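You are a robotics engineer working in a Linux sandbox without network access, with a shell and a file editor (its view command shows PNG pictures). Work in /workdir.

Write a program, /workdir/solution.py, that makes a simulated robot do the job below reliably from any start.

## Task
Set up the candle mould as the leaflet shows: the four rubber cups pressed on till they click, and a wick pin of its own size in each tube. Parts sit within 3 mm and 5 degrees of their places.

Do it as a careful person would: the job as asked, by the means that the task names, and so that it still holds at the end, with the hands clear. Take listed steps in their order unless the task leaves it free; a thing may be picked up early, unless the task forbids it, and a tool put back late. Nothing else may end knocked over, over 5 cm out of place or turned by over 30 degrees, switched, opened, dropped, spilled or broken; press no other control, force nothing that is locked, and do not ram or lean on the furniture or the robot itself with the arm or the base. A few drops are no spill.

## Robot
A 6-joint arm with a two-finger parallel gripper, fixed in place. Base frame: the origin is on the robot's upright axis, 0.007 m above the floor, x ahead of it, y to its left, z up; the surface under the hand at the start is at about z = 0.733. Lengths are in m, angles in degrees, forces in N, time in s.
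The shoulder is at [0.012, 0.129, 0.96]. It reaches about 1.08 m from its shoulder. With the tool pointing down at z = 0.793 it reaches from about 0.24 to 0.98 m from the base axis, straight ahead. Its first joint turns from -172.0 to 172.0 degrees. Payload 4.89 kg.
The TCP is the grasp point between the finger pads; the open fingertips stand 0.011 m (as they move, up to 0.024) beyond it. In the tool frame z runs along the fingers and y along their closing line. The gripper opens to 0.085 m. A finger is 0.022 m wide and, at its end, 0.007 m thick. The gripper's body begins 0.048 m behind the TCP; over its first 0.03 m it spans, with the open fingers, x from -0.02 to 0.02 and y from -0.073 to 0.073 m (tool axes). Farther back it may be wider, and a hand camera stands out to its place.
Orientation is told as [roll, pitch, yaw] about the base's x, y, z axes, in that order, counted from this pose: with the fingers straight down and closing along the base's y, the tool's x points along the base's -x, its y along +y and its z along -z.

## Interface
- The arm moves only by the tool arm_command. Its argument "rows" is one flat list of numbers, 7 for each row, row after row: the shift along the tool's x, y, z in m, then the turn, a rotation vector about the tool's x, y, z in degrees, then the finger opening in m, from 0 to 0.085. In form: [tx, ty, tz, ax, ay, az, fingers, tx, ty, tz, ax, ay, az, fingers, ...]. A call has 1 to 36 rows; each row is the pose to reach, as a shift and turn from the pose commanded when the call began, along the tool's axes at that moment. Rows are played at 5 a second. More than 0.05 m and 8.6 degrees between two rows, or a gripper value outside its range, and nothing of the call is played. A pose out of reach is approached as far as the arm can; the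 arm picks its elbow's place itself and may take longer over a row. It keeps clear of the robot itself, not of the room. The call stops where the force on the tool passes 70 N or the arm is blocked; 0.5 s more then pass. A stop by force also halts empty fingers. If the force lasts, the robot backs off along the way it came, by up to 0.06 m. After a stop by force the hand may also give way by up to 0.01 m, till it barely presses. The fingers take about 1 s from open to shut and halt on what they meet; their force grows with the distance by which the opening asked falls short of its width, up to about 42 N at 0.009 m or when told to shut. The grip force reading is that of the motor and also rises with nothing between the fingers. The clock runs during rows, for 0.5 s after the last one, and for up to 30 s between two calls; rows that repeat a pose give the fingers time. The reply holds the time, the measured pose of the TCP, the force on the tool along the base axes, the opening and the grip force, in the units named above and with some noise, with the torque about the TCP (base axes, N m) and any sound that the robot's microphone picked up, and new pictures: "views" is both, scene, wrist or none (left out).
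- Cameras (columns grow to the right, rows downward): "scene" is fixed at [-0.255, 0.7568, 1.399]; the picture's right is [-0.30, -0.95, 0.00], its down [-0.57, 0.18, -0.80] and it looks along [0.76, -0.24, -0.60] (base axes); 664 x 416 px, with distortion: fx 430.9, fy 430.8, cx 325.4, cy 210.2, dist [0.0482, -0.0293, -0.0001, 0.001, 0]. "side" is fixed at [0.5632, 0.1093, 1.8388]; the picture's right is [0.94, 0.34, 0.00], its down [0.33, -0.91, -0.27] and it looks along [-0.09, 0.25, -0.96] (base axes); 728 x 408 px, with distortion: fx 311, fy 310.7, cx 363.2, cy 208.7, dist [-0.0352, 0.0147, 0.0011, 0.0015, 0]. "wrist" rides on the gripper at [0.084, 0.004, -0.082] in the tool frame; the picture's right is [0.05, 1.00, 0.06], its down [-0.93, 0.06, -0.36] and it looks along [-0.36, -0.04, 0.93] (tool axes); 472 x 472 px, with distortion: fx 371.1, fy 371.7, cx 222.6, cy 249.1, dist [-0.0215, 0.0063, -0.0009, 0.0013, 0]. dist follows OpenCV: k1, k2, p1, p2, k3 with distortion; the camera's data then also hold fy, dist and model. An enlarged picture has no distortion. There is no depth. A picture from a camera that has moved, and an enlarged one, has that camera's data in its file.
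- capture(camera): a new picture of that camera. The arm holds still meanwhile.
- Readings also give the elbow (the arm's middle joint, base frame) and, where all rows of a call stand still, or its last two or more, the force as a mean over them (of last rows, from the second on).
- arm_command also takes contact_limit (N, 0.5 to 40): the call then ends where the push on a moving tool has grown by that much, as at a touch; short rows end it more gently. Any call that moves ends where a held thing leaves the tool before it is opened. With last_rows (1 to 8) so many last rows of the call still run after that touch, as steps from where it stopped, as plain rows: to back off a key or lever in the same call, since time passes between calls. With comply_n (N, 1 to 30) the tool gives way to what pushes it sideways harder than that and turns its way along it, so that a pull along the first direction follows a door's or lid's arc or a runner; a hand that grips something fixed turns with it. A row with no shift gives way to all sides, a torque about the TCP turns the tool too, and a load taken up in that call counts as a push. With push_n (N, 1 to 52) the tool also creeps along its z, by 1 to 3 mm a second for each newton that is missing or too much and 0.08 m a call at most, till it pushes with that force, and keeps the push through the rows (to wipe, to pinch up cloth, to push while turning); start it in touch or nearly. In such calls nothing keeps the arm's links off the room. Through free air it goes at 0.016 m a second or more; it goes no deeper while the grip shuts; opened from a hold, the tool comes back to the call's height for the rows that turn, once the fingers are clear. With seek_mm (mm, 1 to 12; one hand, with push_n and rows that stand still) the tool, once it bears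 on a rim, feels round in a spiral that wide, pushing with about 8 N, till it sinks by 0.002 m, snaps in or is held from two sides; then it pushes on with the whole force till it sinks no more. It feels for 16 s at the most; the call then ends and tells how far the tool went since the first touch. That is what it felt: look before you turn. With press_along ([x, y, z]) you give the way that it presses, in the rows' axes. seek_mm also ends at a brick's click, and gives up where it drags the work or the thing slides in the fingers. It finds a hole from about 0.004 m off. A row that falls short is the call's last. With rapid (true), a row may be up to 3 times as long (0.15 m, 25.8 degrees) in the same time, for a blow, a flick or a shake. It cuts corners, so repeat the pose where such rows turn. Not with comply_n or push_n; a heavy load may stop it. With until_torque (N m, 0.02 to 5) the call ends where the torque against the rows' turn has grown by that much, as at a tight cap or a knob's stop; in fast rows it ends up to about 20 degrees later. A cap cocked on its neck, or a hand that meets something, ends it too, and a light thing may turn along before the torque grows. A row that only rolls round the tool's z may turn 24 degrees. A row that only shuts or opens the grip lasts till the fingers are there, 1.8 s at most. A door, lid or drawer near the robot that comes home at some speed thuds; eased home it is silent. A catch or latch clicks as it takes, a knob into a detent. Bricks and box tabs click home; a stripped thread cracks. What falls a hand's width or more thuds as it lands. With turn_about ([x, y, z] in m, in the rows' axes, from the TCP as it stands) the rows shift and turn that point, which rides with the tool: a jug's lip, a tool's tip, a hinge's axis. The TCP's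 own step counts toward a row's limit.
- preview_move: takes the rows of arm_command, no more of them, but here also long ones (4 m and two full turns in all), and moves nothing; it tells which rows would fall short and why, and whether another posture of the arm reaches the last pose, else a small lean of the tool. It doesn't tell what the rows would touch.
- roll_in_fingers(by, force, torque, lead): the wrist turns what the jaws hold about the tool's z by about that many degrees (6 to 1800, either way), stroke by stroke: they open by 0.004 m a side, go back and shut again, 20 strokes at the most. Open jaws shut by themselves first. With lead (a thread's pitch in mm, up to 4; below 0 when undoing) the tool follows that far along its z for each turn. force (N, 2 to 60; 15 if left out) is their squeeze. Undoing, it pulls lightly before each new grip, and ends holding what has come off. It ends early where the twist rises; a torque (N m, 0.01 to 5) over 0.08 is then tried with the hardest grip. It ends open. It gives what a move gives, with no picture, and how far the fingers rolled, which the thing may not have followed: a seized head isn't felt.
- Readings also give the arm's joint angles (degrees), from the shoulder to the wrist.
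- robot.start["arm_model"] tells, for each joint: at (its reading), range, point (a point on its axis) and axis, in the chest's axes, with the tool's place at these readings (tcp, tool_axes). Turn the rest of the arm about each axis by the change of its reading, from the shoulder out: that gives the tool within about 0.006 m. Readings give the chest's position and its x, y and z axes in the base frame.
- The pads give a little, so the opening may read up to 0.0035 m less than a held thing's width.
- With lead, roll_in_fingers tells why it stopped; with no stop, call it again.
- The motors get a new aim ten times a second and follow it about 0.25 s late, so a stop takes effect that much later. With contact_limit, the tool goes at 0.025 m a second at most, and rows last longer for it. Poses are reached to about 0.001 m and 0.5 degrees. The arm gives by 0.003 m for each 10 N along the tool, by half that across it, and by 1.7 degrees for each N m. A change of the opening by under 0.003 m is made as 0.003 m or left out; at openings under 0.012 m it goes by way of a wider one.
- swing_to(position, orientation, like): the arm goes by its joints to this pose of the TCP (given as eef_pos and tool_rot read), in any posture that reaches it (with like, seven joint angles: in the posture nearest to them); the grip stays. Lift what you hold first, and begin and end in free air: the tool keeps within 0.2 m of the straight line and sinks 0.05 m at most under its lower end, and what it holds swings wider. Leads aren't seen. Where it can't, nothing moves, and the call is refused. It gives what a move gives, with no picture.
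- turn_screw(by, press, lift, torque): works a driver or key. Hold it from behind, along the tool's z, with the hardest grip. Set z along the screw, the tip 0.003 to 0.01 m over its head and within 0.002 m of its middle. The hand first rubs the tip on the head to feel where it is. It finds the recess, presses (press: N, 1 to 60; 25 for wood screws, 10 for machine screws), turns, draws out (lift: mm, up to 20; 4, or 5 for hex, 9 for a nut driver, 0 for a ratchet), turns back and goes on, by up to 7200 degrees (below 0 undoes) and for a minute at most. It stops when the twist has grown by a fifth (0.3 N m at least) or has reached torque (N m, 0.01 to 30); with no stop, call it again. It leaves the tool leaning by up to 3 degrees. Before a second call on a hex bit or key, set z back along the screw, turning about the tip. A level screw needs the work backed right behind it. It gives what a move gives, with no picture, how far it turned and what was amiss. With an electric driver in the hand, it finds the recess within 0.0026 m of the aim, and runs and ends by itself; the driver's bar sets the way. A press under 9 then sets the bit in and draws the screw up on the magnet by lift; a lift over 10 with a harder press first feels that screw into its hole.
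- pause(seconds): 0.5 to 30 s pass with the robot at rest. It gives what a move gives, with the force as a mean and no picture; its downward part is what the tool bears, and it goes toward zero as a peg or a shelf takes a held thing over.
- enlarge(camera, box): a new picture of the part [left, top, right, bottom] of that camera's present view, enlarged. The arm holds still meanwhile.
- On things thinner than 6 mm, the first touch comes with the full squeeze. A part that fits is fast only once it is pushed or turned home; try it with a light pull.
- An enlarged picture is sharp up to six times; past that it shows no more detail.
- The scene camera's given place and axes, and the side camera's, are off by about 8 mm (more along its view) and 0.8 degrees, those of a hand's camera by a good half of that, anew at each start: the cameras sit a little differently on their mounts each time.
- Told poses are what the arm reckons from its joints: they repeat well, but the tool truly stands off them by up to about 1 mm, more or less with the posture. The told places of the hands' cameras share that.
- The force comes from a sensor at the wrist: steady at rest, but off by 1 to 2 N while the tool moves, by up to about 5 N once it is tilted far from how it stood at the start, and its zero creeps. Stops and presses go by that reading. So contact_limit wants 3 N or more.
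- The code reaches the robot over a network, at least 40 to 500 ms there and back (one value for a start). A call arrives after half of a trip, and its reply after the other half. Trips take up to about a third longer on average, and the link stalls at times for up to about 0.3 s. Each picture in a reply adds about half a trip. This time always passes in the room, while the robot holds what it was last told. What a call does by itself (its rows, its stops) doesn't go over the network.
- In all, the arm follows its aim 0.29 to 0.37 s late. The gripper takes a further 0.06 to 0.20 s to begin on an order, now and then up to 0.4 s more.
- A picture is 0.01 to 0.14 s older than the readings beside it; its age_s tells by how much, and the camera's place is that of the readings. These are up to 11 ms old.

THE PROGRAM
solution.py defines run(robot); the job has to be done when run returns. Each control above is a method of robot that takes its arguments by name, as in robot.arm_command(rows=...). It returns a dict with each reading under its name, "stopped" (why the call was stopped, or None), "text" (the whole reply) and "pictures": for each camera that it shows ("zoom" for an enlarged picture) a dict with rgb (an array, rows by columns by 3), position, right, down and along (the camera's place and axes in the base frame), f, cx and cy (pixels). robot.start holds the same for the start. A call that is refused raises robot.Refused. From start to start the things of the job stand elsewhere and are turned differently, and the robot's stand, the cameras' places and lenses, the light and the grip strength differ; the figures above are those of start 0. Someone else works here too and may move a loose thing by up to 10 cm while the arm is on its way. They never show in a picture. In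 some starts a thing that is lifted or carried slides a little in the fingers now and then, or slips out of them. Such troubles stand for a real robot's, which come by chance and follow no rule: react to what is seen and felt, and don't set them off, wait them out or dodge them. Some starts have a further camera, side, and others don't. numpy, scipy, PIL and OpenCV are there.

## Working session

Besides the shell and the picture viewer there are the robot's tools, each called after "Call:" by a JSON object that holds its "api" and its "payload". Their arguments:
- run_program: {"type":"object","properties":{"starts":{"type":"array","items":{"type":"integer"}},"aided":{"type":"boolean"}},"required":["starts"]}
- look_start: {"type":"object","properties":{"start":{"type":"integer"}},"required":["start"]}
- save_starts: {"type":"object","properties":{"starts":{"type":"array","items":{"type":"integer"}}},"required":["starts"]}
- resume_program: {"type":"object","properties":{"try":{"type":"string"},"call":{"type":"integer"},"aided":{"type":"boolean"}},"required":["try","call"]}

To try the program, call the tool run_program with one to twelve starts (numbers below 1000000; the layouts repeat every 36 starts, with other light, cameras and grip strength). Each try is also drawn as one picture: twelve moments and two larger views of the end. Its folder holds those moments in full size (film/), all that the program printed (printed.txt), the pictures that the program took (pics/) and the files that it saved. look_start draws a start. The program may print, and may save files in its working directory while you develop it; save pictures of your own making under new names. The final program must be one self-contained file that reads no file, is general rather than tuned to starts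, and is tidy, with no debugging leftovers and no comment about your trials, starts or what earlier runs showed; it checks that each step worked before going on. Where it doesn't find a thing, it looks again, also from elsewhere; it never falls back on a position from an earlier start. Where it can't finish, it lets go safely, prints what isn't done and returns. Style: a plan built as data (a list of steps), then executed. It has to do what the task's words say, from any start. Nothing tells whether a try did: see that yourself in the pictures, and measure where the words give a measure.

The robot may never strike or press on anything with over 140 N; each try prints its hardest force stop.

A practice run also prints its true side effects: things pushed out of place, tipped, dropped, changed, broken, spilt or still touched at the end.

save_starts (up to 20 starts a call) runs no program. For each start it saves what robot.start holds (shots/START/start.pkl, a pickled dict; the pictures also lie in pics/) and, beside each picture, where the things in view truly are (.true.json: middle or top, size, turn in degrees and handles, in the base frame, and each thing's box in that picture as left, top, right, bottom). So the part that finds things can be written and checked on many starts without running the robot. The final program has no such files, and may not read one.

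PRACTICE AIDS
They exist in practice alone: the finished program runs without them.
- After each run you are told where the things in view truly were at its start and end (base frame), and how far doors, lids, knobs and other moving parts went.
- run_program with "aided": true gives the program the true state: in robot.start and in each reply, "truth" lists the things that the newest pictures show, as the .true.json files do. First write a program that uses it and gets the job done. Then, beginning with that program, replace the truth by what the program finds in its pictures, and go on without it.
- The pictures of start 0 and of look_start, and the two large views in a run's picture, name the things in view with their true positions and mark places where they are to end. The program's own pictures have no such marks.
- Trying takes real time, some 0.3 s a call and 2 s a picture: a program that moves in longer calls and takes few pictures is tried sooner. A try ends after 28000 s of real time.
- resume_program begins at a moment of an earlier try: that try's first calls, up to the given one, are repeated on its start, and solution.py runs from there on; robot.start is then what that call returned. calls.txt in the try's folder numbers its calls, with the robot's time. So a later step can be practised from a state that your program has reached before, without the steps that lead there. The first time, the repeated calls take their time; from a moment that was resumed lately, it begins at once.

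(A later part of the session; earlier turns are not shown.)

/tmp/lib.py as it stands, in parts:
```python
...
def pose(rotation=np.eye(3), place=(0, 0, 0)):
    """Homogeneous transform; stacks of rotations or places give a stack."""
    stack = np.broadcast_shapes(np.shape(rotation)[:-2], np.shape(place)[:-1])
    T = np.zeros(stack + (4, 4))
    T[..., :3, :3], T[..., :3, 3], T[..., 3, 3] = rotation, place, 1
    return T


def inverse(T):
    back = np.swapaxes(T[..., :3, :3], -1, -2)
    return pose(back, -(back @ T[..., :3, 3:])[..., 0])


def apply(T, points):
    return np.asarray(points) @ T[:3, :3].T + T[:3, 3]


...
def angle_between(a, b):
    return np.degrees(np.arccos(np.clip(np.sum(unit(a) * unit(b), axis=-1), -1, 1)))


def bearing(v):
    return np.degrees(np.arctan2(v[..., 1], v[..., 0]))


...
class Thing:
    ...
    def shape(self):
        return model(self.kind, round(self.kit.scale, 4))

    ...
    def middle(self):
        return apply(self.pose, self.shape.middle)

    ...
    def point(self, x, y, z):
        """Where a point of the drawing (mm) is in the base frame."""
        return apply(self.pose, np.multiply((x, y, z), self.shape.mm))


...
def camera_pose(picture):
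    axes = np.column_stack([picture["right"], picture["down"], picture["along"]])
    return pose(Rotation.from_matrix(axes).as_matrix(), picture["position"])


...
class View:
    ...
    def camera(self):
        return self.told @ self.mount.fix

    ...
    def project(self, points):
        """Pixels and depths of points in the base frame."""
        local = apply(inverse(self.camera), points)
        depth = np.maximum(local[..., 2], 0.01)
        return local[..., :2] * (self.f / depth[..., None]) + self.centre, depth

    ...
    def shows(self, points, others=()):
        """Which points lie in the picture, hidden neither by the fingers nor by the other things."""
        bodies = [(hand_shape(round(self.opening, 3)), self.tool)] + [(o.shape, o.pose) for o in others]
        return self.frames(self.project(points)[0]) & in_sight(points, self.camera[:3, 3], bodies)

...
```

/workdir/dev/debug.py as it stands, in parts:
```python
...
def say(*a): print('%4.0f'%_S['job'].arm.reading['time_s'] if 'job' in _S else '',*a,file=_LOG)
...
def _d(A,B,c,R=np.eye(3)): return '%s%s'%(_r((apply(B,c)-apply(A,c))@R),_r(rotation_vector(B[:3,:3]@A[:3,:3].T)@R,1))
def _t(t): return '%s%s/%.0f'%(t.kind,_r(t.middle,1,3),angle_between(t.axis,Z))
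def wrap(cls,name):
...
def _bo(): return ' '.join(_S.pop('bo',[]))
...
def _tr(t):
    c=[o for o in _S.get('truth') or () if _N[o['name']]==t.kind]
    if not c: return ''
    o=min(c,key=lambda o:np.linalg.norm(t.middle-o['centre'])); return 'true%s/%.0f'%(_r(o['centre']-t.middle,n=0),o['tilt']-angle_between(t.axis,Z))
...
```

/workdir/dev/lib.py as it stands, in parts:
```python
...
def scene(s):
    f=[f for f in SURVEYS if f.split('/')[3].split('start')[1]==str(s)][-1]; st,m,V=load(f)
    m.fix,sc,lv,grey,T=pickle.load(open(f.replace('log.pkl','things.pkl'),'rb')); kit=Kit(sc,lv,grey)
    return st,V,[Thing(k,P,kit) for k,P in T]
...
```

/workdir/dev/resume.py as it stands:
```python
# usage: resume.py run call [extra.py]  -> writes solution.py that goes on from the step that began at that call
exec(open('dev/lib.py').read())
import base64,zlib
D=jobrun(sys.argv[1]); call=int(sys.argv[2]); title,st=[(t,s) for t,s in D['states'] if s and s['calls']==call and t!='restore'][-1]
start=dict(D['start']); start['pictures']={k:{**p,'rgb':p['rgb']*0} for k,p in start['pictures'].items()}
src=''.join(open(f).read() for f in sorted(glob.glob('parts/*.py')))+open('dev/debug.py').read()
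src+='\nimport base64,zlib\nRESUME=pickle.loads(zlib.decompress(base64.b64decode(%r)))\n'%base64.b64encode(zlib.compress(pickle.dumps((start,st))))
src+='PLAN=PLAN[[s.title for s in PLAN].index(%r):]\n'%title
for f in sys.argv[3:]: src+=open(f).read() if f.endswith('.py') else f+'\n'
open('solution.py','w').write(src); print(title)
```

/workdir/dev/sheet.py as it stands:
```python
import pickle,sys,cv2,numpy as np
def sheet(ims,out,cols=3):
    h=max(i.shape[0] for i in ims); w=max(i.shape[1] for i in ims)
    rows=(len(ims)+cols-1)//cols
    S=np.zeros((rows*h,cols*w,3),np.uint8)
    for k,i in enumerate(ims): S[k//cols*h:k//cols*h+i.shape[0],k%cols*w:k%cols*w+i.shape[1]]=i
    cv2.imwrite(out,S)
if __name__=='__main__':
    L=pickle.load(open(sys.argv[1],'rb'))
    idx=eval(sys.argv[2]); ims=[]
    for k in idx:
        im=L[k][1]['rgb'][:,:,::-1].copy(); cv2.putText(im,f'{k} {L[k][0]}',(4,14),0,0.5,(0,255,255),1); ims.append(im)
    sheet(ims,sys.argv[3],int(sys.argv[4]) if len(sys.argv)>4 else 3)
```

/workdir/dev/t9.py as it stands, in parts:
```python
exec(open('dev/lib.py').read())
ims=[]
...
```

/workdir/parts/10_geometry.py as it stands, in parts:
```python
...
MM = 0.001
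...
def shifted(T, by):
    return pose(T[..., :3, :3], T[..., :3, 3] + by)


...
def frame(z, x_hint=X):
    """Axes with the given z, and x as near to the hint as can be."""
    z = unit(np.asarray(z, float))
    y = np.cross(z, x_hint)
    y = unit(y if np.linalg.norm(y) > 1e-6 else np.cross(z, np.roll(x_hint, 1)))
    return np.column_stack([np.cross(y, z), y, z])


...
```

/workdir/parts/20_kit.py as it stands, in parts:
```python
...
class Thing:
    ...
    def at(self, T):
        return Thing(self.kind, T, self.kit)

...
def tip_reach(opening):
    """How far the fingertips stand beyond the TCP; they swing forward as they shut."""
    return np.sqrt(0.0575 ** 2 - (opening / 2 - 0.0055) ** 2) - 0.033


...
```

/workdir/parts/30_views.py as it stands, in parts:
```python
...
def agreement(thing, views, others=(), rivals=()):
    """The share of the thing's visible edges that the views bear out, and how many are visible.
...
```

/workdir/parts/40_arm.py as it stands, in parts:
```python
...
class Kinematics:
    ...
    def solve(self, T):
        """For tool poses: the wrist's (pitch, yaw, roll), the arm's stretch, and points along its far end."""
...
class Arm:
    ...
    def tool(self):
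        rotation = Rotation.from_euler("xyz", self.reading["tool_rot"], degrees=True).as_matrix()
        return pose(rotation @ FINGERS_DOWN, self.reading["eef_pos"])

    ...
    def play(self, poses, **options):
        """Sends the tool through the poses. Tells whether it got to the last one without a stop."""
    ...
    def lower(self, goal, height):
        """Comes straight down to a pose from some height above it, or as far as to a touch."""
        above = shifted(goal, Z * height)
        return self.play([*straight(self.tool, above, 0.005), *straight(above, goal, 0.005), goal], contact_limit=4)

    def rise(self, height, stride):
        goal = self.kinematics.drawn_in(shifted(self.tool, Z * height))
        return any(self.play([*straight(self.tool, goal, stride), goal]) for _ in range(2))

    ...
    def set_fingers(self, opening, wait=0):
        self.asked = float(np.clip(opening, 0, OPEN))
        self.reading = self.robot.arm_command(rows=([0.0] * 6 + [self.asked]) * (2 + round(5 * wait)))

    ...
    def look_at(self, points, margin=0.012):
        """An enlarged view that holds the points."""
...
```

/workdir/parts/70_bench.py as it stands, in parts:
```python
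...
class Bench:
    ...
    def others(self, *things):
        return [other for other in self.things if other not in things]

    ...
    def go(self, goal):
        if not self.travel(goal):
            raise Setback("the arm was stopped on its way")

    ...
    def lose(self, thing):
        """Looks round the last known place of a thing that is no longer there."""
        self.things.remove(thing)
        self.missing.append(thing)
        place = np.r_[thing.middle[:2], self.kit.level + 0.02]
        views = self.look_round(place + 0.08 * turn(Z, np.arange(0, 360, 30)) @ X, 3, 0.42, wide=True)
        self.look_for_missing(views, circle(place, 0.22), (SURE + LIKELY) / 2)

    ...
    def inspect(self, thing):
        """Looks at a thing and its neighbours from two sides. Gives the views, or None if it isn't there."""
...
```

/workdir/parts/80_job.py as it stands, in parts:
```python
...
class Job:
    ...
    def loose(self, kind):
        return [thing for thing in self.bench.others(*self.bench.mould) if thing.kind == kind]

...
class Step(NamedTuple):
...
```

```bash
cd /workdir && cat parts/35_search.py; ls; ls runs 2>/dev/null | tail -30
```

```text
# ---------------------------------------------------------------- finding things

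class Relief:
    """How high the table and the things on it stand, with the things grown by a margin."""

    def __init__(self, things, level, margin, cell=2 * MM):
        skin = np.vstack([thing.skin for thing in things])
        self.cell, self.corner = cell, skin[:, :2].min(0) - margin - 12 * cell
        cells = ((skin[:, :2] - self.corner) / cell).astype(int)
        heights = np.zeros(cells.max(0) + cells.min(0) + 1, np.float32)
        np.maximum.at(heights, tuple(cells.T), np.maximum(skin[:, 2] - level, 0))
        heights = cv2.morphologyEx(heights, cv2.MORPH_CLOSE, disc(4 * MM / cell))
        self.heights = cv2.dilate(heights, disc(margin / cell)) + np.float32(level)

    def under(self, points):
        cells = ((points[..., :2] - self.corner) / self.cell).astype(int)
        rows, columns = self.heights.shape
        return self.heights[np.clip(cells[..., 0], 0, rows - 1), np.clip(cells[..., 1], 0, columns - 1)]

    def clearance(self, poses, points):
        """For each pose, how far the lowest of the points that ride with it stays above the relief."""
        gaps = [np.zeros(0)]
        for first in range(0, len(poses), 200):
            batch = poses[first:first + 200]
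            moved = points @ np.swapaxes(batch[:, :3, :3], 1, 2) + batch[:, None, :3, 3]
            gaps.append((moved[..., 2] - self.under(moved)).min(1))
        return np.concatenate(gaps)


def disc(radius):
    span = np.arange(-int(radius + 0.5), int(radius + 0.5) + 1)
    return (np.hypot(*np.meshgrid(span, span)) < radius + 0.5).astype(np.uint8)


def stud_row(view, level):
    """The pixels of the base's four bright studs, in their order, or None."""
    height = level + 16 * MM
    per_mm = view.f * MM / view.project(view.on_level(view.centre, height))[1]
    red = np.log(cv2.GaussianBlur(view.rgb[..., 0].astype(np.float32), (0, 0), 1.8 * per_mm) + 15)
    ring = disc(9 * per_mm)
    ring = ring - cv2.erode(ring, disc(1), borderValue=0)
    lone = (red - cv2.dilate(red, ring)) * (red == cv2.dilate(red, disc(5 * per_mm)))
    rows, columns = np.nonzero(lone > 0.12)
    order = np.argsort(-lone[rows, columns])[:60]
    pixels, strength = np.column_stack([columns, rows])[order], lone[rows, columns][order]
    spots = view.on_level(pixels, height)
    shares = (np.array(STUDS)[:, None] - STUDS[0]) / np.ptp(STUDS)
    best, found = 0, None
    for a, b in combinations(spots, 2):
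        if 0.82 < np.linalg.norm(b - a) / (np.ptp(STUDS) * MM) < 1.12:
            misses = np.linalg.norm((a + shares * (b - a))[:, None] - spots, axis=-1)
            row = misses.argmin(1)
            merit = strength[row].min() * (1 - misses.min(1).max() / (3.5 * MM))
            if merit > best:
                best, found = merit, pixels[row]
    return found if best > 0.1 else None


def gauge_base(views, level):
    """Finds the base by its studs, and with it the kit's scale, the table and the camera's mount."""
    rows = [(view, row) for view in views if (row := stud_row(view, level)) is not None]
    if not rows:
        return None
    spots = [view.on_level(row, level + 16 * MM) for view, row in rows]
    centres = np.mean(spots, axis=1)
    usual = np.linalg.norm(centres[:, None] - centres, axis=-1).sum(1).argmin()
    along = spots[usual][-1] - spots[usual][0]
    rows = [(view, row[np.argsort(seen @ along)]) for (view, row), seen in zip(rows, spots)
            if np.linalg.norm(seen.mean(0) - centres[usual]) < 0.05]
    mount = views[0].mount
    base = Thing("base", pose(), Kit(1, level))
    guess = np.r_[np.zeros(6), centres[usual][:2], level, bearing(along), 0.96]
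    spread = np.r_[4 * MM, 4 * MM, 8 * MM, [0.008] * 3, 0.05, 0.05, 0.015, 10, 0.05]

    def misses(changes):
        values = guess + changes * spread
        mount.fix = pose(Rotation.from_rotvec(values[3:6]).as_matrix(), values[:3])
        base.pose, base.kit.scale = pose(turn(Z, values[9]), values[6:9]), values[10]
        studs = apply(base.pose, np.array([(x, 0, 16.5) for x in STUDS]) * MM * base.kit.scale)
        return np.r_[np.ravel([view.project(studs)[0] - row for view, row in rows]), changes]

    misses(least_squares(misses, np.zeros(len(guess)), loss="soft_l1").x)
    fit([base], [view for view, _ in rows], (), (5, 3, 2, 1.5, 1), (5, 5, 5, 0.01, 0.01, 3), kit=base.kit)
    base.kit.level = base.pose[2, 3]
    base.kit.grey = np.median(np.log(colours_on(base, [view for view, _ in rows]) + 10), axis=0)
    return base


def colours_on(thing, views, others=()):
    skin = thing.skin[::len(thing.skin) // 300 + 1]
    colours = [sample(view.rgb, view.project(skin[view.shows(skin, others)])[0]) for view in views]
    return np.vstack(colours + [np.zeros((1, 3))]).astype(np.float32)


class Rest(NamedTuple):
    """A way to lie: the tilt and the step of the yaws to try, how high it is propped (mm), how usual it is."""
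    tilt: float
    step: float = 360
    props: float = 0
    odds: float = 1


RESTS = {
    "base": [Rest(0, 3)], "rack": [Rest(0, 3)], "tray": [Rest(0, 3)], "leaflet": [Rest(60, 2)],
    "rail": [Rest(0, 3, props=15), Rest(0, 3, props=4)],
    "cup": [Rest(0), Rest(28, 30, odds=0.85), Rest(90, 15, odds=0.7), Rest(180, odds=0.7)],
    "upright": [Rest(0, 6), Rest(90, 4, odds=0.6)],
    "tube": [Rest(0), Rest(74, 3), Rest(86, 3), Rest(91, 3, props=6), Rest(180, odds=0.6)],
    "pin": [Rest(0), Rest(0, props=-7), Rest(14, 30), Rest(180, odds=0.7),
            *(Rest(tilt, 8) for tilt in (58, 72, 88, 110, 124, 138))],
}
FACING_THE_ROBOT = ("leaflet", "tray")
EYES = unit(np.array([p for p in product((-1, -0.42, 0, 0.42, 1), repeat=3) if np.abs(p).max() == 1]))

# The colours of the kinds, against the base's grey: bounds on the logs of red/green, green/blue and green.
OAK = [(0.15, 0.45), (0.18, 0.55), (-0.5, 1.0)]
PEWTER = [(-0.3, 0.15), (-0.12, 0.12), (-3, 3)]
TINTS = {
    "base": [(-0.08, 0.08), (-0.08, 0.08), (-1.2, 0.25)],
    "leaflet": [(-0.1, 0.1), (-0.1, 0.1), (0.5, 3)],
    "tray": [(-0.08, 0.08), (-0.05, 0.1), (0, 1.0)],
    "rack": [(0.42, 1.2), (-0.15, 0.4), (-1.0, 0.7)],
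    "cup": [(0.42, 1.3), (-0.15, 0.45), (-1.2, 0.9)],
    "slim pin": [(0.08, 0.42), (0.2, 0.55), (-0.3, 1.2)],
    "stout pin": [(0.08, 0.48), (0.08, 0.33), (-1.0, 0.5)],
    "rail": OAK, "upright": OAK, "slim tube": PEWTER, "stout tube": PEWTER,
}


def likeness(thing, colours):
    """How well colours suit a thing, from 0 to 1."""
    red, green, blue = np.moveaxis(np.log(colours + 10) - thing.kit.grey, -1, 0)
    beyond = sum((value - np.clip(value, *bounds)) ** 2
                 for value, bounds in zip((red - green, green - blue, green), TINTS[thing.kind]))
    return 1 / (1 + beyond / 0.07 ** 2)


@lru_cache(maxsize=32)
def templates(shape):
    """The point where a shape's edges are densest, and even samples of its outline from each of EYES."""
    anchor = np.average(shape.creases[:, :3], axis=0, weights=shape.creases[:, 6])
    samples = []
    for eye in EYES:
        edges = shape.outline(anchor + 0.6 * eye)
        ladder = np.cumsum(edges[:, 6] * np.linalg.norm(np.cross(edges[:, 3:6], eye), axis=1))
        samples.append(edges[np.searchsorted(ladder, (np.arange(72) + 0.5) / 72 * ladder[-1]), :6]
                       if len(edges) else np.zeros((72, 6)))
    return anchor, np.array(samples) - np.r_[anchor, 0, 0, 0]


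class EdgeField:
    """The edges of a view that no known thing accounts for, sorted by direction and spread a little."""

    BINS = 8

    def __init__(self, view, known, grain, around):
        self.view, self.zoom = view, min(1.0, view.project(around)[1] / view.f / grain)
        small = cv2.resize(view.rgb, None, fx=self.zoom, fy=self.zoom, interpolation=cv2.INTER_AREA)
        self.colours, self._promise = cv2.GaussianBlur(small.astype(np.float32), (0, 0), 0.8), {}
        tones = np.log(self.colours + 40)
        across, down = (cv2.Sobel(tones, cv2.CV_32F, *order, scale=0.25) for order in ((1, 0), (0, 1)))
        doubled = np.sum((across + 1j * down) ** 2, axis=-1)
        power, heading = np.abs(doubled), np.angle(doubled) / 2
        pixels = np.moveaxis(np.indices(power.shape, np.float32)[::-1], 0, -1)
        normal = np.stack([np.cos(heading), np.sin(heading)], axis=-1)
        ridge = (power >= sample(power, pixels + normal)) & (power >= sample(power, pixels - normal))
        clarity = ridge * power / (power + np.float32(0.07 ** 2))
        maps = [clarity * np.cos(heading - np.float32(np.pi * k / self.BINS)) ** 16 for k in range(self.BINS)]
        for thing in known:
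            self._erase(maps, thing)
        spread = np.array([cv2.GaussianBlur(cv2.dilate(m, disc(2)), (0, 0), 1.0) for m in maps])
        self.maps = np.clip(100 * (spread - 0.4 * spread.mean(0)), -10, 100).astype(np.int8)
        ground = view.on_level((pixels[4::8, 4::8] + 0.5) / self.zoom - 0.5, around[2])
        open_to_view = view.shows(ground.reshape(-1, 3), [thing for thing in known if thing.kind == "leaflet"])
        self.open = cv2.resize(open_to_view.reshape(ground.shape[:2]).astype(np.float32), power.shape[::-1])
        self.open[[0, -1]] = self.open[:, [0, -1]] = 0
        self.maps[:, self.open < 0.5] = 20
        self.busy = np.median([cv2.GaussianBlur(m, (0, 0), 12) for m in maps], axis=0)

    def _pixels(self, points):
        return (self.view.project(points)[0] + 0.5) * self.zoom - 0.5

    def _bins(self, points, tangents):
        ahead = self._pixels(points + tangents * MM) - self._pixels(points)
        return np.round((bearing(ahead) + 90) * self.BINS / 180).astype(int) % self.BINS

    def _erase(self, maps, thing):
        edges = thing.shape.outline(apply(inverse(thing.pose), self.view.camera[:3, 3]))
        points, tangents = apply(thing.pose, edges[:, :3]), edges[:, 3:6] @ thing.pose[:3, :3].T
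        strokes = np.stack([self._pixels(points + side * 2 * MM * tangents) for side in (-1, 1)], axis=1)
        bins = self._bins(points, tangents)
        for k, image in enumerate(maps):
            alike = (bins - k + 2) % self.BINS < 5
            cv2.polylines(image, list(np.round(strokes[alike]).astype(np.int32)), False, 0, 3)

    def shows(self, points):
        return sample(self.open, self._pixels(points)) > 0.5

    def promise(self, thing, points):
        """How much of a thing's colour lies round the points; for a small thing, also how many edges."""
        if thing.kind not in self._promise:
            tinted = cv2.GaussianBlur(likeness(thing, self.colours), (0, 0), 7)
            self._promise[thing.kind] = tinted if thing.large else tinted * self.busy
        return sample(self._promise[thing.kind], self._pixels(points))

    def scores(self, samples, rotations, anchors):
        """How well an outline matches at each of some nearby anchors (rows), for each rotation (columns)."""
        centre = anchors.mean(0)
        nearest = ((self.view.camera[:3, 3] - centre) @ rotations @ EYES.T).argmax(1)
        points, tangents = (samples[nearest, :, k:k + 3] @ np.swapaxes(rotations, 1, 2) for k in (0, 3))
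        offsets = np.round(self._pixels(centre + points) - self._pixels(centre)).astype(np.int32)
        spots = np.round(self._pixels(anchors)).astype(np.int32)
        _, height, width = self.maps.shape
        columns = np.clip(spots[:, 0, None, None] + offsets[..., 0], 0, width - 1)
        rows = np.clip(spots[:, 1, None, None] + offsets[..., 1], 0, height - 1)
        planes = (self._bins(centre + points, tangents) * height * width).astype(np.int32)
        return self.maps.take(rows * width + columns + planes).sum(-1, dtype=np.int16) / (100 * samples.shape[1])


def proposals(thing, fields, spots, count):
    """The likeliest poses, with their scores, of a thing that rests on one of the spots."""
    anchor, samples = templates(thing.shape)
    found = []
    for rest in RESTS[thing.family]:
        rotations = turn(Z, np.arange(0, 360, rest.step)) @ turn(X, rest.tilt)
        anchors = spots + Z * (rest.props * MM - ((thing.shape.skin - anchor) @ rotations[0, 2]).min())
        seen = np.array([field.shows(anchors) for field in fields])
        shares = seen / (seen.sum(0) + 0.3)
        promise = np.sum([field.promise(thing, anchors) for field in fields] * shares, axis=0)
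        chosen = np.argsort(-promise)[:min(2500, np.sum(promise > 0.02 * promise.max()))]
        tiles = np.floor(anchors[chosen] / (0.05, 0.05, 0.02)) @ (1e4, 1e2, 1)
        for tile in np.unique(tiles):
            group = chosen[tiles == tile]
            total = sum(share[:, None] * field.scores(samples, rotations, anchors[group])
                        for field, share in zip(fields, shares[:, group]) if share.any())
            if thing.kind in FACING_THE_ROBOT:
                total = total * (angle_between(rotations[:, :2, 1], anchors[group[0], :2]) < 75)
            place, rotation = np.unravel_index(total.argmax(), total.shape)
            found.append((total.max() * rest.odds, anchors[group[place]], rotations[rotation]))
    kept = []
    for score, place, rotation in sorted(found, key=lambda entry: -entry[0]):
        near = [R for _, p, R in kept if np.linalg.norm(p - place) < 0.025]
        if len(kept) < count and len(near) < 2 and all(angle_between(R[:, 2], rotation[:, 2]) > 22 for R in near):
            kept.append((score, place, rotation))
    return [(score, thing.at(pose(rotation, place - rotation @ anchor))) for score, place, rotation in kept]


def overlap(a, b):
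    """Whether two things would share the same room."""
    if np.linalg.norm(a.middle - b.middle) > a.shape.radius + b.shape.radius:
        return False
    a, b = sorted((a, b), key=lambda thing: thing.shape.radius)
    return np.mean(b.shape.distance(apply(inverse(b.pose), a.skin[::3])) < -MM) > 0.12 or \
        np.linalg.norm(a.middle - b.middle) < 0.008


def supports(area, known, grain, raised):
    """Points of an area that a thing may rest on: the table, the flat plates, and if raised also higher tops."""
    level = known[0].kit.level
    span = np.arange(-1.3, 1.3, 3 * grain)
    spots = np.stack([*np.meshgrid(span, span), np.full((len(span),) * 2, level)], axis=-1).reshape(-1, 3)
    spots = spots[area(spots)]
    if not raised:
        return spots
    plates = [thing for thing in known if thing.large and thing.middle[2] < level + 0.04]
    ground = Relief(plates, level, 0).under(spots) - level
    return np.vstack([spots + np.outer(np.minimum(ground, 8 * MM), Z), (spots + np.outer(ground, Z))[ground > 0.01]])


def search(wanted, views, known, area, least, above=0):
    """Finds as many as it can of the wanted things in an area, given as a test of points on the table."""
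    large = wanted[0].large
    grain = 2 * MM if large else 0.8 * MM
    spots = supports(area, known, grain, not large) + Z * above
    few = spots[::len(spots) // 300 + 1]
    framed = [few[view.frames(view.project(few)[0])] for view in views]
    fields = [EdgeField(view, known, grain, part.mean(0)) for view, part in zip(views, framed) if len(part)]
    if not fields:
        return []

    def merit(guess, showing, prior):
        share, visible = agreement(guess, showing, known + found, found)
        return prior * (share - 0.25) * visible ** 0.25

    found, queue = [], []
    for thing in {thing.kind: thing for thing in wanted}.values():
        count = sum(other.kind == thing.kind for other in wanted)
        for score, guess in proposals(thing, fields, spots, 4 + 3 * count - 3 * large):
            showing = [field.view for field in fields if field.shows(guess.skin[::20]).mean() > 0.2]
            if showing:
                fit([guess], showing, known, reaches=(8, 4, 2) if large else (4, 2.5, 1.5),
                    slack=(8, 8, 3 if guess.kind == "rail" else 0.2, 0.3, 0.3, 4) if large else (3, 3, 3, 6, 6, 6))
                tint = likeness(guess, colours_on(guess, showing, known)).mean()
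                entry = guess, showing, score * min(1, tint / 0.7) ** 2
                queue.append((merit(*entry), entry))
    while queue and len(found) < len(wanted):
        queue.sort(key=lambda item: item[0])
        stale, entry = queue.pop()
        guess = entry[0]
        lacking = sum(t.kind == guess.kind for t in wanted) > sum(t.kind == guess.kind for t in found)
        if stale > least and lacking and not any(overlap(guess, t) for t in found + known if not t.large):
            guess.merit = fresh = merit(*entry)
            if fresh > 0.97 * stale:
                found.append(guess)
            else:
                queue.append((fresh, entry))
    return found


dev
parts
pics
runs
shots
solution.py
start0
v
004_start14
004_start21
004_start4
005_start1
006_start36
006_start38
006_start39
006_start41
006_start42
006_start43
006_start44
006_start45
006_start46
006_start47
006_start48
006_start49
007_start3
008_start3
009_start3
010_start32
011_start32
012_start32
013_start50
013_start51
014_start47
015_start38
015_start43
016_start43
017_start38
017_start43
```

```bash
cd /workdir && cat dev/t9.py; cat > dev/t11.py <<'E'
exec(open('dev/lib.py').read())
for s in [1,4,21,36,38,39,41,42,43,44,45,46,47,48,49,50,51]:
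    st,V,T=scene(s); R=[t for t in T if t.kind=='rack'][0]; B=inverse(R.pose)
    out=[]
    for t in T:
        if t.family in('tube','pin'):
            m=apply(B,t.middle)/R.shape.mm
            if abs(m[0])<175 and abs(m[1])<100:
                a=B[:3,:3]@t.axis
                if t.family=='tube':
                    out.append('%s tip%s mouth%s'%(t.kind,(apply(B,t.point(0,0,0))/R.shape.mm).round().astype(int).tolist(),(apply(B,t.point(0,0,112))/R.shape.mm).round().astype(int).tolist()))
                else: out.append('%s%s/%.0f'%(t.kind[:2]+'p',m.round().astype(int).tolist(),angle_between(a,Z)))
    print(s,'r=%.2f yaw %.0f'%(np.linalg.norm(R.middle[:2]),bearing(R.pose[:3,0])-bearing(R.middle)),'; '.join(out).replace(', ',','))
E
python dev/t11.py
```

```text
exec(open('dev/lib.py').read())
ims=[]
for s,p in eval(sys.argv[1]):
    st,V,T=scene(s); p=np.array(p)
    V=[v for n,v in V if v.shows(p[None]+[[0,0,0],[.02,0,0],[-.02,0,0],[0,.02,0],[0,-.02,0]]).all()]
    v=min(V,key=lambda v:angle_between(v.camera[:3,3]-p,Z)+60*np.linalg.norm(v.camera[:3,3]-p))
    c,d=v.project(p); h=0.075*v.f/d; k=300/(2*h)
    im=cv2.warpAffine(v.rgb[:,:,::-1].copy(),np.column_stack([np.eye(2)*k,-(c-h)*k]),(300,300),flags=cv2.INTER_CUBIC)
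    cv2.putText(im,'%s %.0f'%(s,angle_between(v.camera[:3,3]-p,Z)),(4,14),0,.5,(0,255,255)); ims.append(im)
sheet(ims,'v/x.png',5)
1 r=0.80 yaw -69 stout tube tip[32,-90,2] mouth[32,-88,114]; slim tube tip[-12,7,17] mouth[-122,-14,24]
4 r=0.87 yaw -60 slp[-9,-7,23]/109; slim tube tip[-147,16,17] mouth[-36,-1,25]
21 r=0.80 yaw -74 slim tube tip[-105,23,19] mouth[-173,-66,21]; slp[-137,-74,28]/138; slp[19,-3,24]/61
36 r=0.77 yaw -71 stp[104,-100,19]/76; slim tube tip[-68,22,16] mouth[37,-16,25]
38 r=0.86 yaw -63 slp[-31,-75,25]/109; slim tube tip[12,1,19] mouth[-100,3,25]
39 r=0.83 yaw -66 stout tube tip[165,-63,2] mouth[164,-61,114]; slp[13,-26,41]/3; slim tube tip[-64,15,19] mouth[-175,0,19]
41 r=0.87 yaw -63 stout tube tip[174,99,-1] mouth[173,100,111]; stp[172,29,13]/68; slp[12,-24,41]/6; slim tube tip[-102,4,15] mouth[-208,40,15]
42 r=0.88 yaw -53 slp[-173,-75,17]/111; slim tube tip[-67,-18,9] mouth[-67,-17,121]
43 r=0.87 yaw -63 slim tube tip[-175,14,17] mouth[-64,-1,25]; slp[-70,-69,25]/110
44 r=0.82 yaw -65 stout tube tip[171,19,1] mouth[170,21,113]; slim tube tip[-95,-72,10] mouth[-95,-70,122]; stp[32,-44,42]/1; slp[-20,-9,23]/112
45 r=0.78 yaw -69 stout tube tip[65,9,9] mouth[64,11,121]; stp[155,92,13]/74
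46 r=0.77 yaw -68 stp[15,-17,21]/68; slim tube tip[-115,-92,11] mouth[-4,-106,18]; slim tube tip[-165,11,17] mouth[-54,-5,24]; slp[-1,-93,22]/111
47 r=0.80 yaw -60 slim tube tip[-103,50,8] mouth[-103,52,120]
48 r=0.83 yaw -65 slim tube tip[-127,19,16] mouth[-16,6,23]
49 r=0.85 yaw -63 stp[113,2,21]/68; slp[-2,-10,24]/110; slim tube tip[-155,8,18] mouth[-45,-8,25]
50 r=0.69 yaw -65 slp[-168,36,11]/89; slp[-120,-6,20]/90; stp[58,-2,24]/61
51 r=0.73 yaw -74 stout tube tip[147,34,1] mouth[146,36,113]; stout tube tip[32,-2,9] mouth[31,0,121]
```

```bash
cd /workdir && cat > dev/t12.py <<'E'
exec(open('dev/lib.py').read())
ims=[]
for s in eval(sys.argv[1]):
    st,V,T=scene(s); R=[t for t in T if t.kind=='rack'][0]; p=R.point(-60,0,20)
    V=[v for n,v in V if v.shows(p[None]+[[0,0,0],[.08,0,0],[-.08,0,0],[0,.08,0],[0,-.08,0]]).all()]
    v=min(V,key=lambda v:angle_between(v.camera[:3,3]-p,Z)+60*np.linalg.norm(v.camera[:3,3]-p))
    src=v.project(np.array([R.point(x,y,20) for x,y in((-230,110),(100,110),(100,-130),(-230,-130))]))[0]
    im=cv2.warpPerspective(v.rgb[:,:,::-1].copy(),cv2.getPerspectiveTransform(np.float32(src),np.float32([(0,0),(495,0),(495,360),(0,360)])),(495,360),flags=cv2.INTER_CUBIC)
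    cv2.putText(im,'%s %.0f'%(s,angle_between(v.camera[:3,3]-p,Z)),(4,14),0,.5,(0,255,255)); ims.append(im)
sheet(ims,'v/x.png',3)
E
python dev/t12.py "[1,4,36,38,48,49]"
```

```text
(no output)
```

View /workdir/v/x.png

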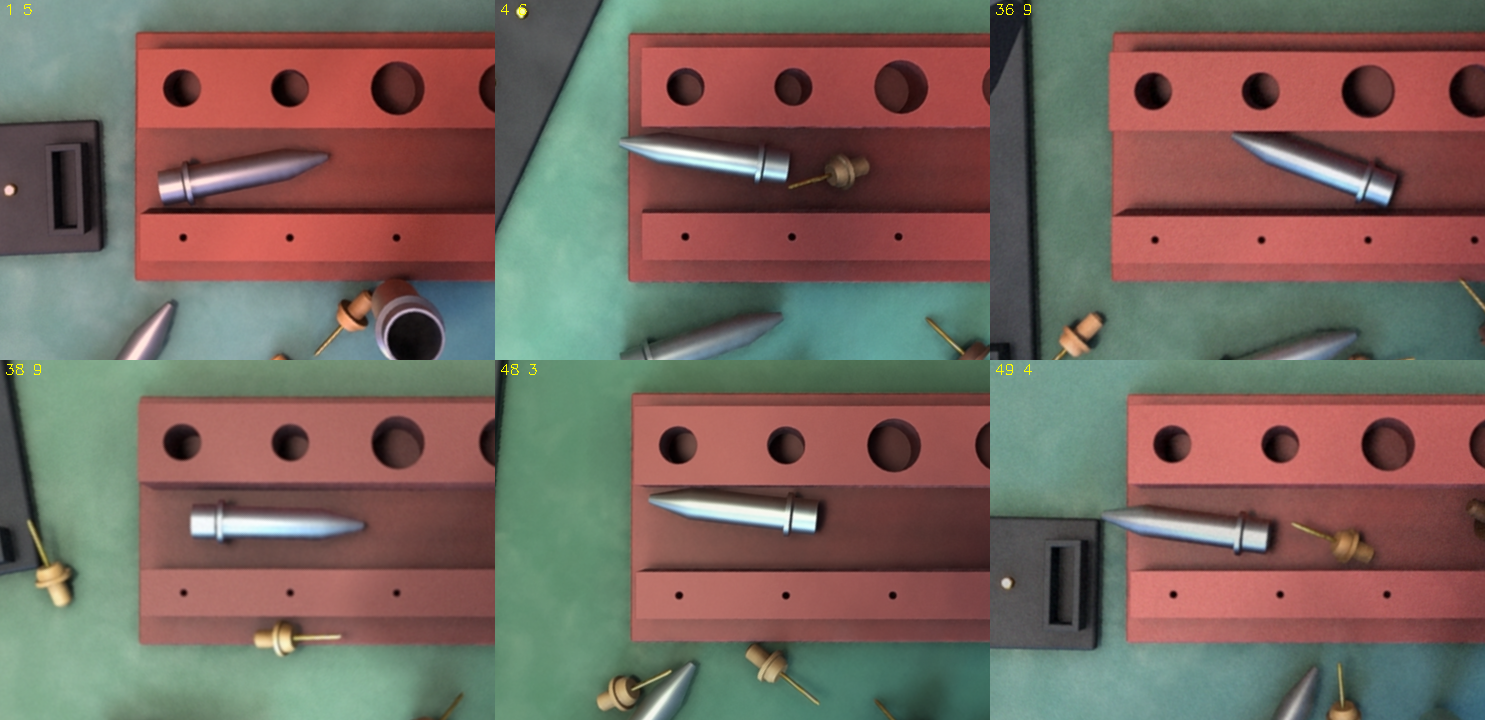

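```bash
cd /workdir && grep -n -A8 "hold 5" runs/017_start43/out.txt | head -30; head -14 runs/017_start38/out.txt; cat dev/exp4* | head -60; head -5 runs/017_start43/calls.txt
```

```text
165: 830 take cost 4.2 hold 5 tilt 4>4 open +14 call 376
166- 849   lower short 0.5 
167- 852   STOP row 5: the held thing left the tool
168- 855   held [0 0] 0.0 w-2.8/31N v99:0.78/134 v100:0.12/135! v100:0.12/135! v100:0.13/142! 
169- 860   lower short 0.2 
170- 864 SETBACK the slim tube didn't come with the hand  call 387
171- 872 inspect slim tube[0.716 0.415 0.748]/83 [2 -0.6 -0.7] v101:0.23/199! 
172- 895 search 1/1 2s slim tube[0.702 0.428 0.749]/71:0.96
173- 908 inspect slim tube[0.702 0.428 0.75]/71 [0.2 0 0.7] v106:0.81/197 v107:0.81/148 
   0 == find the base and the parts call 0
  22 search 1/1 2s leaflet[0.703 0.927 0.876]/60:1.68
  72 search 1/1 2s leaflet[0.703 0.925 0.877]/60:1.34
  91 search 1/1 4s rail[0.383 0.783 0.763]/0:1.84
  91 search 1/1 4s rack[0.803 0.304 0.765]/1:1.94
  91 search 1/1 3s tray[0.334 0.727 0.753]/1:0.90
 119 search 14/14 32s
 119 == move parts away that lie on or against the base call 131
 156   mould [0 0.2 0.5] v27:0.63/220 
 156 inspect slim pin[0.647 0.413 0.758]/110 [0.1 0.2 0.1] v26:0.65/156 v27:0.77/159 
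 156 take cost 1.5 hold 1 tilt 20>15 open +32 call 135
 167   lower short -0.3 
 172   held [-0.1 0] -0.1 w-0.5/20N v28:0.86/154 v29:0.80/133 
 181   held [0 0] -0.1 w-0.5/20N v30:0.73/135 
def trial(job):
    A,B=job.arm,job.bench
    cup=min(job.loose('cup'),key=lambda c:np.linalg.norm(c.middle[:2])+10*c.middle[2])
    V=B.inspect(cup); m=job.plan_fitting(cup,SEATS[0]); A.asked=m.width+.014
    for steps in [(3.3,),(8,),(3.3,6.5),(3.3,6.5,9.7),(0.5,6.5),(12,)]*3:
        for k in range(4):
            B.go(shifted(cup.pose@m.grip,Z*.03)); v=A.look_at(cup.skin); fit([cup],[v],B.things,(8,4,2,1),(5,5,.01,.01,.01,.01))
            if borne_out(cup,[v],B.things): break
            B.lose(cup); cup=min([c for c in job.loose('cup') if c.axis[2]>.98],key=lambda c:np.linalg.norm(c.middle[:2])+10*c.middle[2]); B.inspect(cup); m=job.plan_fitting(cup,SEATS[0]); A.asked=m.width+.014
        T=cup.pose@m.grip; A.play([*straight(A.tool,T,.01),T]); out=[]
        def note(): r=A.reading; out.append('%.1f/%.0f%s'%((r['grip_width']-m.width)/MM,r['gripper_force'],'!' if r['stopped'] else ''))
        for s in steps: A.set_fingers(m.width-s*MM); note(); A.reading=A.robot.pause(seconds=1.2); note()
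        A.rise(.03,.01); note(); U=A.tool; A.play([shifted(U,X*.04),U,shifted(U,Y*.04),U,U]); note()
        c=cup.at(A.tool@inverse(m.grip)); v=A.look_at(c.skin)
        A.play([*straight(A.tool,shifted(T,-Z*.004),.001)],contact_limit=8); out.append('z%.1f'%((A.tool[2,3]-T[2,3])/MM)); A.set_fingers(m.width+.014)
        say('RESULT',steps,*out,'v%d'%v.n,_tr(c)); _bo()
PLAN=[Step('trial',trial)]
1 4.8 s arm_command
2 5.2 s enlarge
3 5.8 s enlarge
4 6.5 s enlarge
5 7.1 s enlarge
```

```bash
cd /workdir && cat > dev/exp5.py <<'E'
def trial(job):
    A,B=job.arm,job.bench
    rack=[t for t in B.things if t.kind=='rack'][0]
    tube=min(job.loose('slim tube'),key=lambda c:np.linalg.norm(c.middle-rack.middle))
    for cant,sq in [(20,5),(10,5),(30,5),(20,9),(20,3.5),(14,5)]:
        if not B.inspect(tube):
            B.lose(tube); B.inspect(tube)
        tube.pose=pose(frame(tube.axis,Z),tube.pose[:3,3])   # x up
        a=tube.point(15,0,92); c=np.radians(cant); y=tube.axis*np.cos(c)-tube.pose[:3,0]*np.sin(c); z=-tube.pose[:3,0]*np.cos(c)-tube.axis*np.sin(c)
        w=20*tube.shape.mm/np.cos(c)+4*MM*np.tan(c)
        bite=4*tube.shape.mm/np.cos(c)
        T=min((pose(np.column_stack([np.cross(s*y,z),s*y,z]),a+y*w/2+z*(bite-tip_reach(w))+Z*.3*MM) for s in(1,-1)),key=lambda T:abs(A.kinematics.solve(T)[0][2]))
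        A.asked=w+.010; B.go(shifted(T,Z*.04)); A.lower(T,.04); out=[]
        def note(): r=A.reading; out.append('%.1f/%.0fN/%.2f%s'%((r['grip_width']-w)/MM,r['gripper_force'],r['force'][2],'!' if r['stopped'] else ''))
        A.reading=A.robot.pause(seconds=1); note()
        A.set_fingers(w-sq*MM,wait=1); note(); G=inverse(A.tool)@tube.pose
        A.rise(.012,.004); note(); U=A.tool; A.play([shifted(U,Z*.02),U,shifted(U,tube.axis*.03),U,U,U]); note(); A.reading=A.robot.pause(seconds=8); note()
        t=tube.at(A.tool@G); v=A.look_at(t.skin); s=agreement(t,[v],B.others(tube))[0]; tr=_tr(t)
        A.lower(T,.01); A.set_fingers(w+.01); A.rise(.04,.015)
        say('RESULT',cant,sq,*out,'v%d %.2f'%(v.n,s),tr); _bo()
PLAN=[Step('trial',trial)]
E
python dev/resume.py 017_start38 131 dev/exp5.py
```

```text
move parts away that lie on or against the base
```

Call:
{"api": "resume_program", "payload": {"try": "017_start38", "call": 131, "aided": true}}

```text
start 38: the program ran to its end; ended at 320 s after 90 calls; force stops 0; side effects: none; picture: runs/018_start38/film.png
truly, at the start (base frame, m): candle mould base middle [0.674, 0.549, 0.758], turned 59.0 degrees; oak upright middle [0.286, 0.772, 0.802], turned 140.0 degrees; oak upright middle [0.384, 0.685, 0.802], turned 138.0 degrees; holed rail middle [0.383, 0.783, 0.763], turned -42.0 degrees; slim pewter tube middle [0.773, 0.335, 0.762], turned -133.0 degrees; slim wick pin middle [0.647, 0.413, 0.757], turned 95.0 degrees; stout pewter tube middle [0.908, 0.099, 0.795], turned 160.0 degrees; stout wick pin middle [0.807, 0.122, 0.754], turned -122.0 degrees; stout pewter tube middle [1.036, 0.261, 0.795], turned -49.0 degrees; stout wick pin middle [0.763, 0.174, 0.754],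 turned 93.0 degrees; slim pewter tube middle [0.632, 0.272, 0.754], turned 45.0 degrees; slim wick pin middle [0.735, 0.274, 0.764], turned -133.0 degrees; rubber cup middle [0.389, 0.882, 0.75], turned 130.0 degrees; rubber cup middle [0.355, 0.556, 0.75], turned 24.0 degrees; rubber cup middle [0.359, 0.644, 0.758], turned 60.0 degrees; rubber cup middle [0.326, 0.739, 0.758], turned -57.0 degrees
truly, at the end (base frame, m): candle mould base middle [0.674, 0.549, 0.758], turned 59.0 degrees; oak upright middle [0.286, 0.772, 0.802], turned 140.0 degrees; oak upright middle [0.384, 0.685, 0.802], turned 138.0 degrees; holed rail middle [0.383, 0.783, 0.763], turned -42.0 degrees; slim pewter tube middle [0.772, 0.337, 0.762], turned -135.0 degrees; slim wick pin middle [0.647, 0.413, 0.757], turned 95.0 degrees; stout pewter tube middle [0.908, 0.099, 0.795], turned 160.0 degrees; stout wick pin middle [0.807, 0.122, 0.754], turned -122.0 degrees; stout pewter tube middle [1.036, 0.261, 0.795], turned -49.0 degrees; stout wick pin middle [0.763, 0.174, 0.754], turned 93.0 degrees; slim pewter tube middle [0.632, 0.272, 0.754], turned 45.0 degrees; slim wick pin middle [0.735, 0.274, 0.764], turned -133.0 degrees; rubber cup middle [0.389, 0.882, 0.75], turned 130.0 degrees; rubber cup middle [0.355, 0.556, 0.75], turned 24.0 degrees; rubber cup middle [0.359, 0.644, 0.758], turned 60.0 degrees; rubber cup middle [0.326, 0.739, 0.758], turned -57.0 degrees
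The candle mould is set up.
```

```bash
cd /workdir && cat runs/018*/out.txt
```

```text
   0 == restore call 0
 120 == trial call 0
 126 inspect slim tube[0.772 0.335 0.762]/86 [-0.1 0.6 0] v0:0.60/174 v1:0.61/188 true[1 0 0]/-0
 131   lower short -0.4 
 150   lower short -0.2 
 153 RESULT 20 5 9.8/0N/0.30 -1.4/20N/0.60 -1.4/20N/-0.40 -1.4/20N/-0.50 -1.4/20N/-0.50 v2 0.79 true[-1 1 0]/1
 158 inspect slim tube[0.773 0.336 0.762]/86 [0.3 0.8 0.1] v3:0.68/198 v4:0.72/175 true[0 0 0]/-0
 165   lower short -0.1 
 184   lower short 0.2 
 187 RESULT 10 5 11.5/0N/0.30 -0.9/17N/0.70 -0.9/16N/-1.20 -0.9/16N/0.10 -0.9/17N/-0.10 v5 0.82 true[0 0 -1]/-0
 192 inspect slim tube[0.773 0.336 0.762]/86 [-0.1 0 -0.2] v6:0.68/198 v7:0.73/175 true[-1 0 0]/-0
 200   lower short -0.2 
 202   STOP row 7: the held thing left the tool
 219   lower short 0.9 
 222 RESULT 30 5 10.5/0N/0.70 -3.9/20N/0.80! -3.9/42N/-0.80 -3.9/42N/-0.50 -3.9/42N/-0.20 v8 0.22 true[1 1 6]/12
 227 inspect slim tube[0.773 0.337 0.762]/86 [0.7 1.1 -0.4] v9:0.61/198 v10:0.73/176 true[0 0 0]/-0
 233   lower short 0.2 
 251   lower short 0.4 
 254 RESULT 20 9 9.8/0N/0.40 -1.4/32N/0.70 -1.4/32N/-0.80 -1.4/32N/-0.80 -1.4/31N/-0.60 v11 0.47 true[-1 0 2]/3
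 259 inspect slim tube[0.774 0.337 0.762]/86 [0.1 0.3 0.3] v12:0.60/198 v13:0.71/176 true[-1 0 0]/-0
 265   lower short 0.2 
 284   lower short 1.0 
 288 RESULT 20 3.5 9.8/0N/0.30 -1.4/20N/0.20 -1.4/20N/-0.90 -1.8/18N/-0.30 -1.8/18N/-0.40 v14 0.36 true[0 0 2]/4
 293 inspect slim tube[0.773 0.337 0.762]/86 [-0.3 0.3 -0.2] v15:0.63/198 v16:0.71/176 true[0 0 0]/-0
 299   lower short -0.3 
 317   lower short -0.2 
 320 RESULT 14 5 10.9/0N/-0.20 -0.7/20N/-0.20 -0.7/20N/-1.30 -0.7/19N/-1.00 -0.7/21N/-0.60 v17 0.79 true[0 0 0]/1
 320 END cpu 2
```

```bash
cd /workdir && awk '/fit the stout pin at -29/,/fit the slim pin at -81/' runs/017_start43/out.txt | cut -c1-170
```

```text
 997 == fit the stout pin at -29 mm call 450
1008 inspect stout pin[1.009 0.316 0.741]/68 [0.4 0.4 -0.3] v118:0.81/177 v119:0.81/173 
1008   NOT in place stout pin -29 [234.7 -379.9 -103.9][9.9 -67.2 2.9] v119:0.82/350 
1008 take cost 2.4 hold 0 tilt 38>30 open +32 call 454
1014   lower short -0.7 
1020   held [0.3 0.2] -0.3 w-0.3/21N v120:0.84/177 v121:0.81/136 
1020   heard thud
1020   STOP row 13: the held thing left the tool
1024   held [0 0] 0.0 w-5.1/0N v122:0.01/130! v122:0.01/130! v122:0.02/130! 
1024 SETBACK the stout pin didn't get to its place  call 462
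1035 inspect stout pin[0.889 0.183 0.741]/68 [0.5 0.3 -1.7] v123:0.86/179 v124:0.87/188 
1035   NOT in place stout pin -29 [56.9 -400.9 -103.9][15.4 66.3 -2] v124:0.88/367 
1035 take cost 3.8 hold 0 tilt 2>70 open +32 call 467
1043   lower short -0.1 
1048   held [-0.1 0] -0.3 w-0.3/21N v125:0.89/182 v126:0.90/166 
1056   held [0.3 0.2] -0.2 w-0.3/21N v127:0.88/166 
1056   mould [0.2 0.7 0] v127:0.78/541 
1063   lower short 2.0 touch
1076   mould [-0.3 -0.2 0.1] v129:0.82/1273 
1076 inspect stout pin[0.584 0.448 0.846]/0 [0.3 -0.8 0.7] v128:0.85/138 v129:0.83/124 
1076   in_place stout pin -29 [1 -1.1 0.6][0 0 0] v129:0.86/263 
1076 == fit the stout pin at +29 mm call 486
1085 inspect stout pin[0.899 0.377 0.748]/55 [0 -1.1 1.4] v130:0.10/171! 
1106 search 1/1 2s stout pin[1.024 0.26 0.742]/68:1.21
1120 inspect stout pin[1.025 0.26 0.742]/68 [0.5 0 -0.1] v135:0.81/177 v136:0.81/155 
1120   NOT in place stout pin 29 [156.9 -432.1 -103.3][-63 26 -3] v136:0.83/332 
1120 take cost 2.8 hold 3 tilt 32>4 open +14 call 511
1134   lower short -0.3 
1139   held [0 0.1] 0.1 w-0.4/22N v137:0.90/178 v138:0.90/174 
1147   held [-0.4 -0.3] 0.0 w-0.4/21N v139:0.51/173 
1151   lower short 1.4 
1162 inspect stout pin[0.499 0.574 0.741]/68 [-1.3 -1.8 -0.7] v140:0.85/180 v141:0.84/157 
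1162   NOT in place stout pin 29 [-33.3 150 -104.1][-67.4 -10.3 -1.6] v141:0.86/337 
1162 take cost 2.4 hold 0 tilt 38>30 open +32 call 528
1169   lower short 0.0 
1172   STOP row 6: the held thing left the tool
1176   held [-0.9 -0.6] -2.6 w-5.5/0N v142:0.86/166 v143:0.30/42! v143:0.49/26 
1181   held [0 0] 0.0 w-5.5/0N v144:0.11/23! v144:0.33/26! v144:0.32/26! 
1181 SETBACK the stout pin has slipped  call 540
1194   mould [0.1 -0.3 0.2] v146:0.79/777 
1194 inspect stout pin[0.627 0.482 0.76]/21 [4 -0.3 1.4] v145:0.30/63! 
1213 search 1/1 2s stout pin[0.536 0.551 0.742]/68:1.29
1226 inspect stout pin[0.536 0.551 0.741]/68 [-0.5 0.3 -0.6] v150:0.83/180 v151:0.85/180 
1226   NOT in place stout pin 29 [-20.8 108.8 -104.3][-67 -12.6 -2.7] v151:0.85/360 
1226 take cost 2.4 hold 0 tilt 38>30 open +32 call 565
1234   lower short -0.4 
1240   held [0.2 0.1] -0.3 w-0.3/22N v152:0.88/177 v153:0.89/137 
1245   held [-0.2 -0.1] -0.0 w-0.3/22N v154:0.82/137 
1245   mould [0.2 0.1 0] v154:0.77/1277 
1251   lower short 2.4 touch
1262   mould [-0.1 0.2 -0.5] v156:0.80/1105 
1262 inspect stout pin[0.625 0.484 0.845]/0 [0.5 0.2 -0.3] v155:0.71/144 v156:0.79/118 
1262   in_place stout pin 29 [1.7 -0.8 0.2][0 0 0] v156:0.76/262 
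1262 == fit the slim pin at -81 mm call 583
```

```bash
cd /workdir && cat > dev/t13.py <<'E'
exec(open('dev/lib.py').read())
ims=[]
for s in eval(sys.argv[1]):
    st,V,T=scene(s); L=[t for t in T if t.kind=='leaflet'][0]; p=st['pictures']['scene']
    P=apply(inverse(camera_pose(p)),np.array([L.point(x,y,2) for x,y in((-230,320),(230,320),(230,-20),(-230,-20))])); src=P[:,:2]/P[:,2:]*p['f']+(p['cx'],p['cy'])
    im=cv2.warpPerspective(p['rgb'][:,:,::-1].copy(),cv2.getPerspectiveTransform(np.float32(src),np.float32([(0,0),(300,0),(300,222),(0,222)])),(300,222),flags=cv2.INTER_CUBIC)
    cv2.putText(im,'%s'%s,(4,14),0,.5,(0,0,255)); ims.append(im)
sheet(ims,'v/x.png',5)
E
python dev/t13.py "[1,4,21,36,38,39,41,42,43,44,45,46,47,48,49]"; ls -l --time-style=+%T runs/006*/calls.txt runs/017*/calls.txt | awk '{print $6,$7}'; ls runs/017_start43; grep -o '"name": "stout wick pin"[^}]*' shots/7/pics/*scene*.true.json | cut -c1-120
```

```text
00:00:00 runs/006_start36/calls.txt
00:00:00 runs/006_start38/calls.txt
00:00:00 runs/006_start39/calls.txt
00:00:00 runs/006_start41/calls.txt
00:00:00 runs/006_start42/calls.txt
00:00:00 runs/006_start43/calls.txt
00:00:00 runs/006_start44/calls.txt
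00:00:00 runs/006_start45/calls.txt
00:00:00 runs/006_start46/calls.txt
00:00:00 runs/006_start47/calls.txt
00:00:00 runs/006_start48/calls.txt
00:00:00 runs/006_start49/calls.txt
00:00:00 runs/017_start38/calls.txt
00:00:00 runs/017_start43/calls.txt
calls.txt
film
film.png
job.pkl
out.txt
pics
printed.txt
solution.py
"name": "stout wick pin", "centre": [1.009, 0.316, 0.741], "size": [0.031, 0.031, 0.056], "yaw": -43.0, "tilt": 68, "foo
"name": "stout wick pin", "centre": [0.889, 0.183, 0.741], "size": [0.031, 0.031, 0.056], "yaw": 113.0, "tilt": 68, "foo
```

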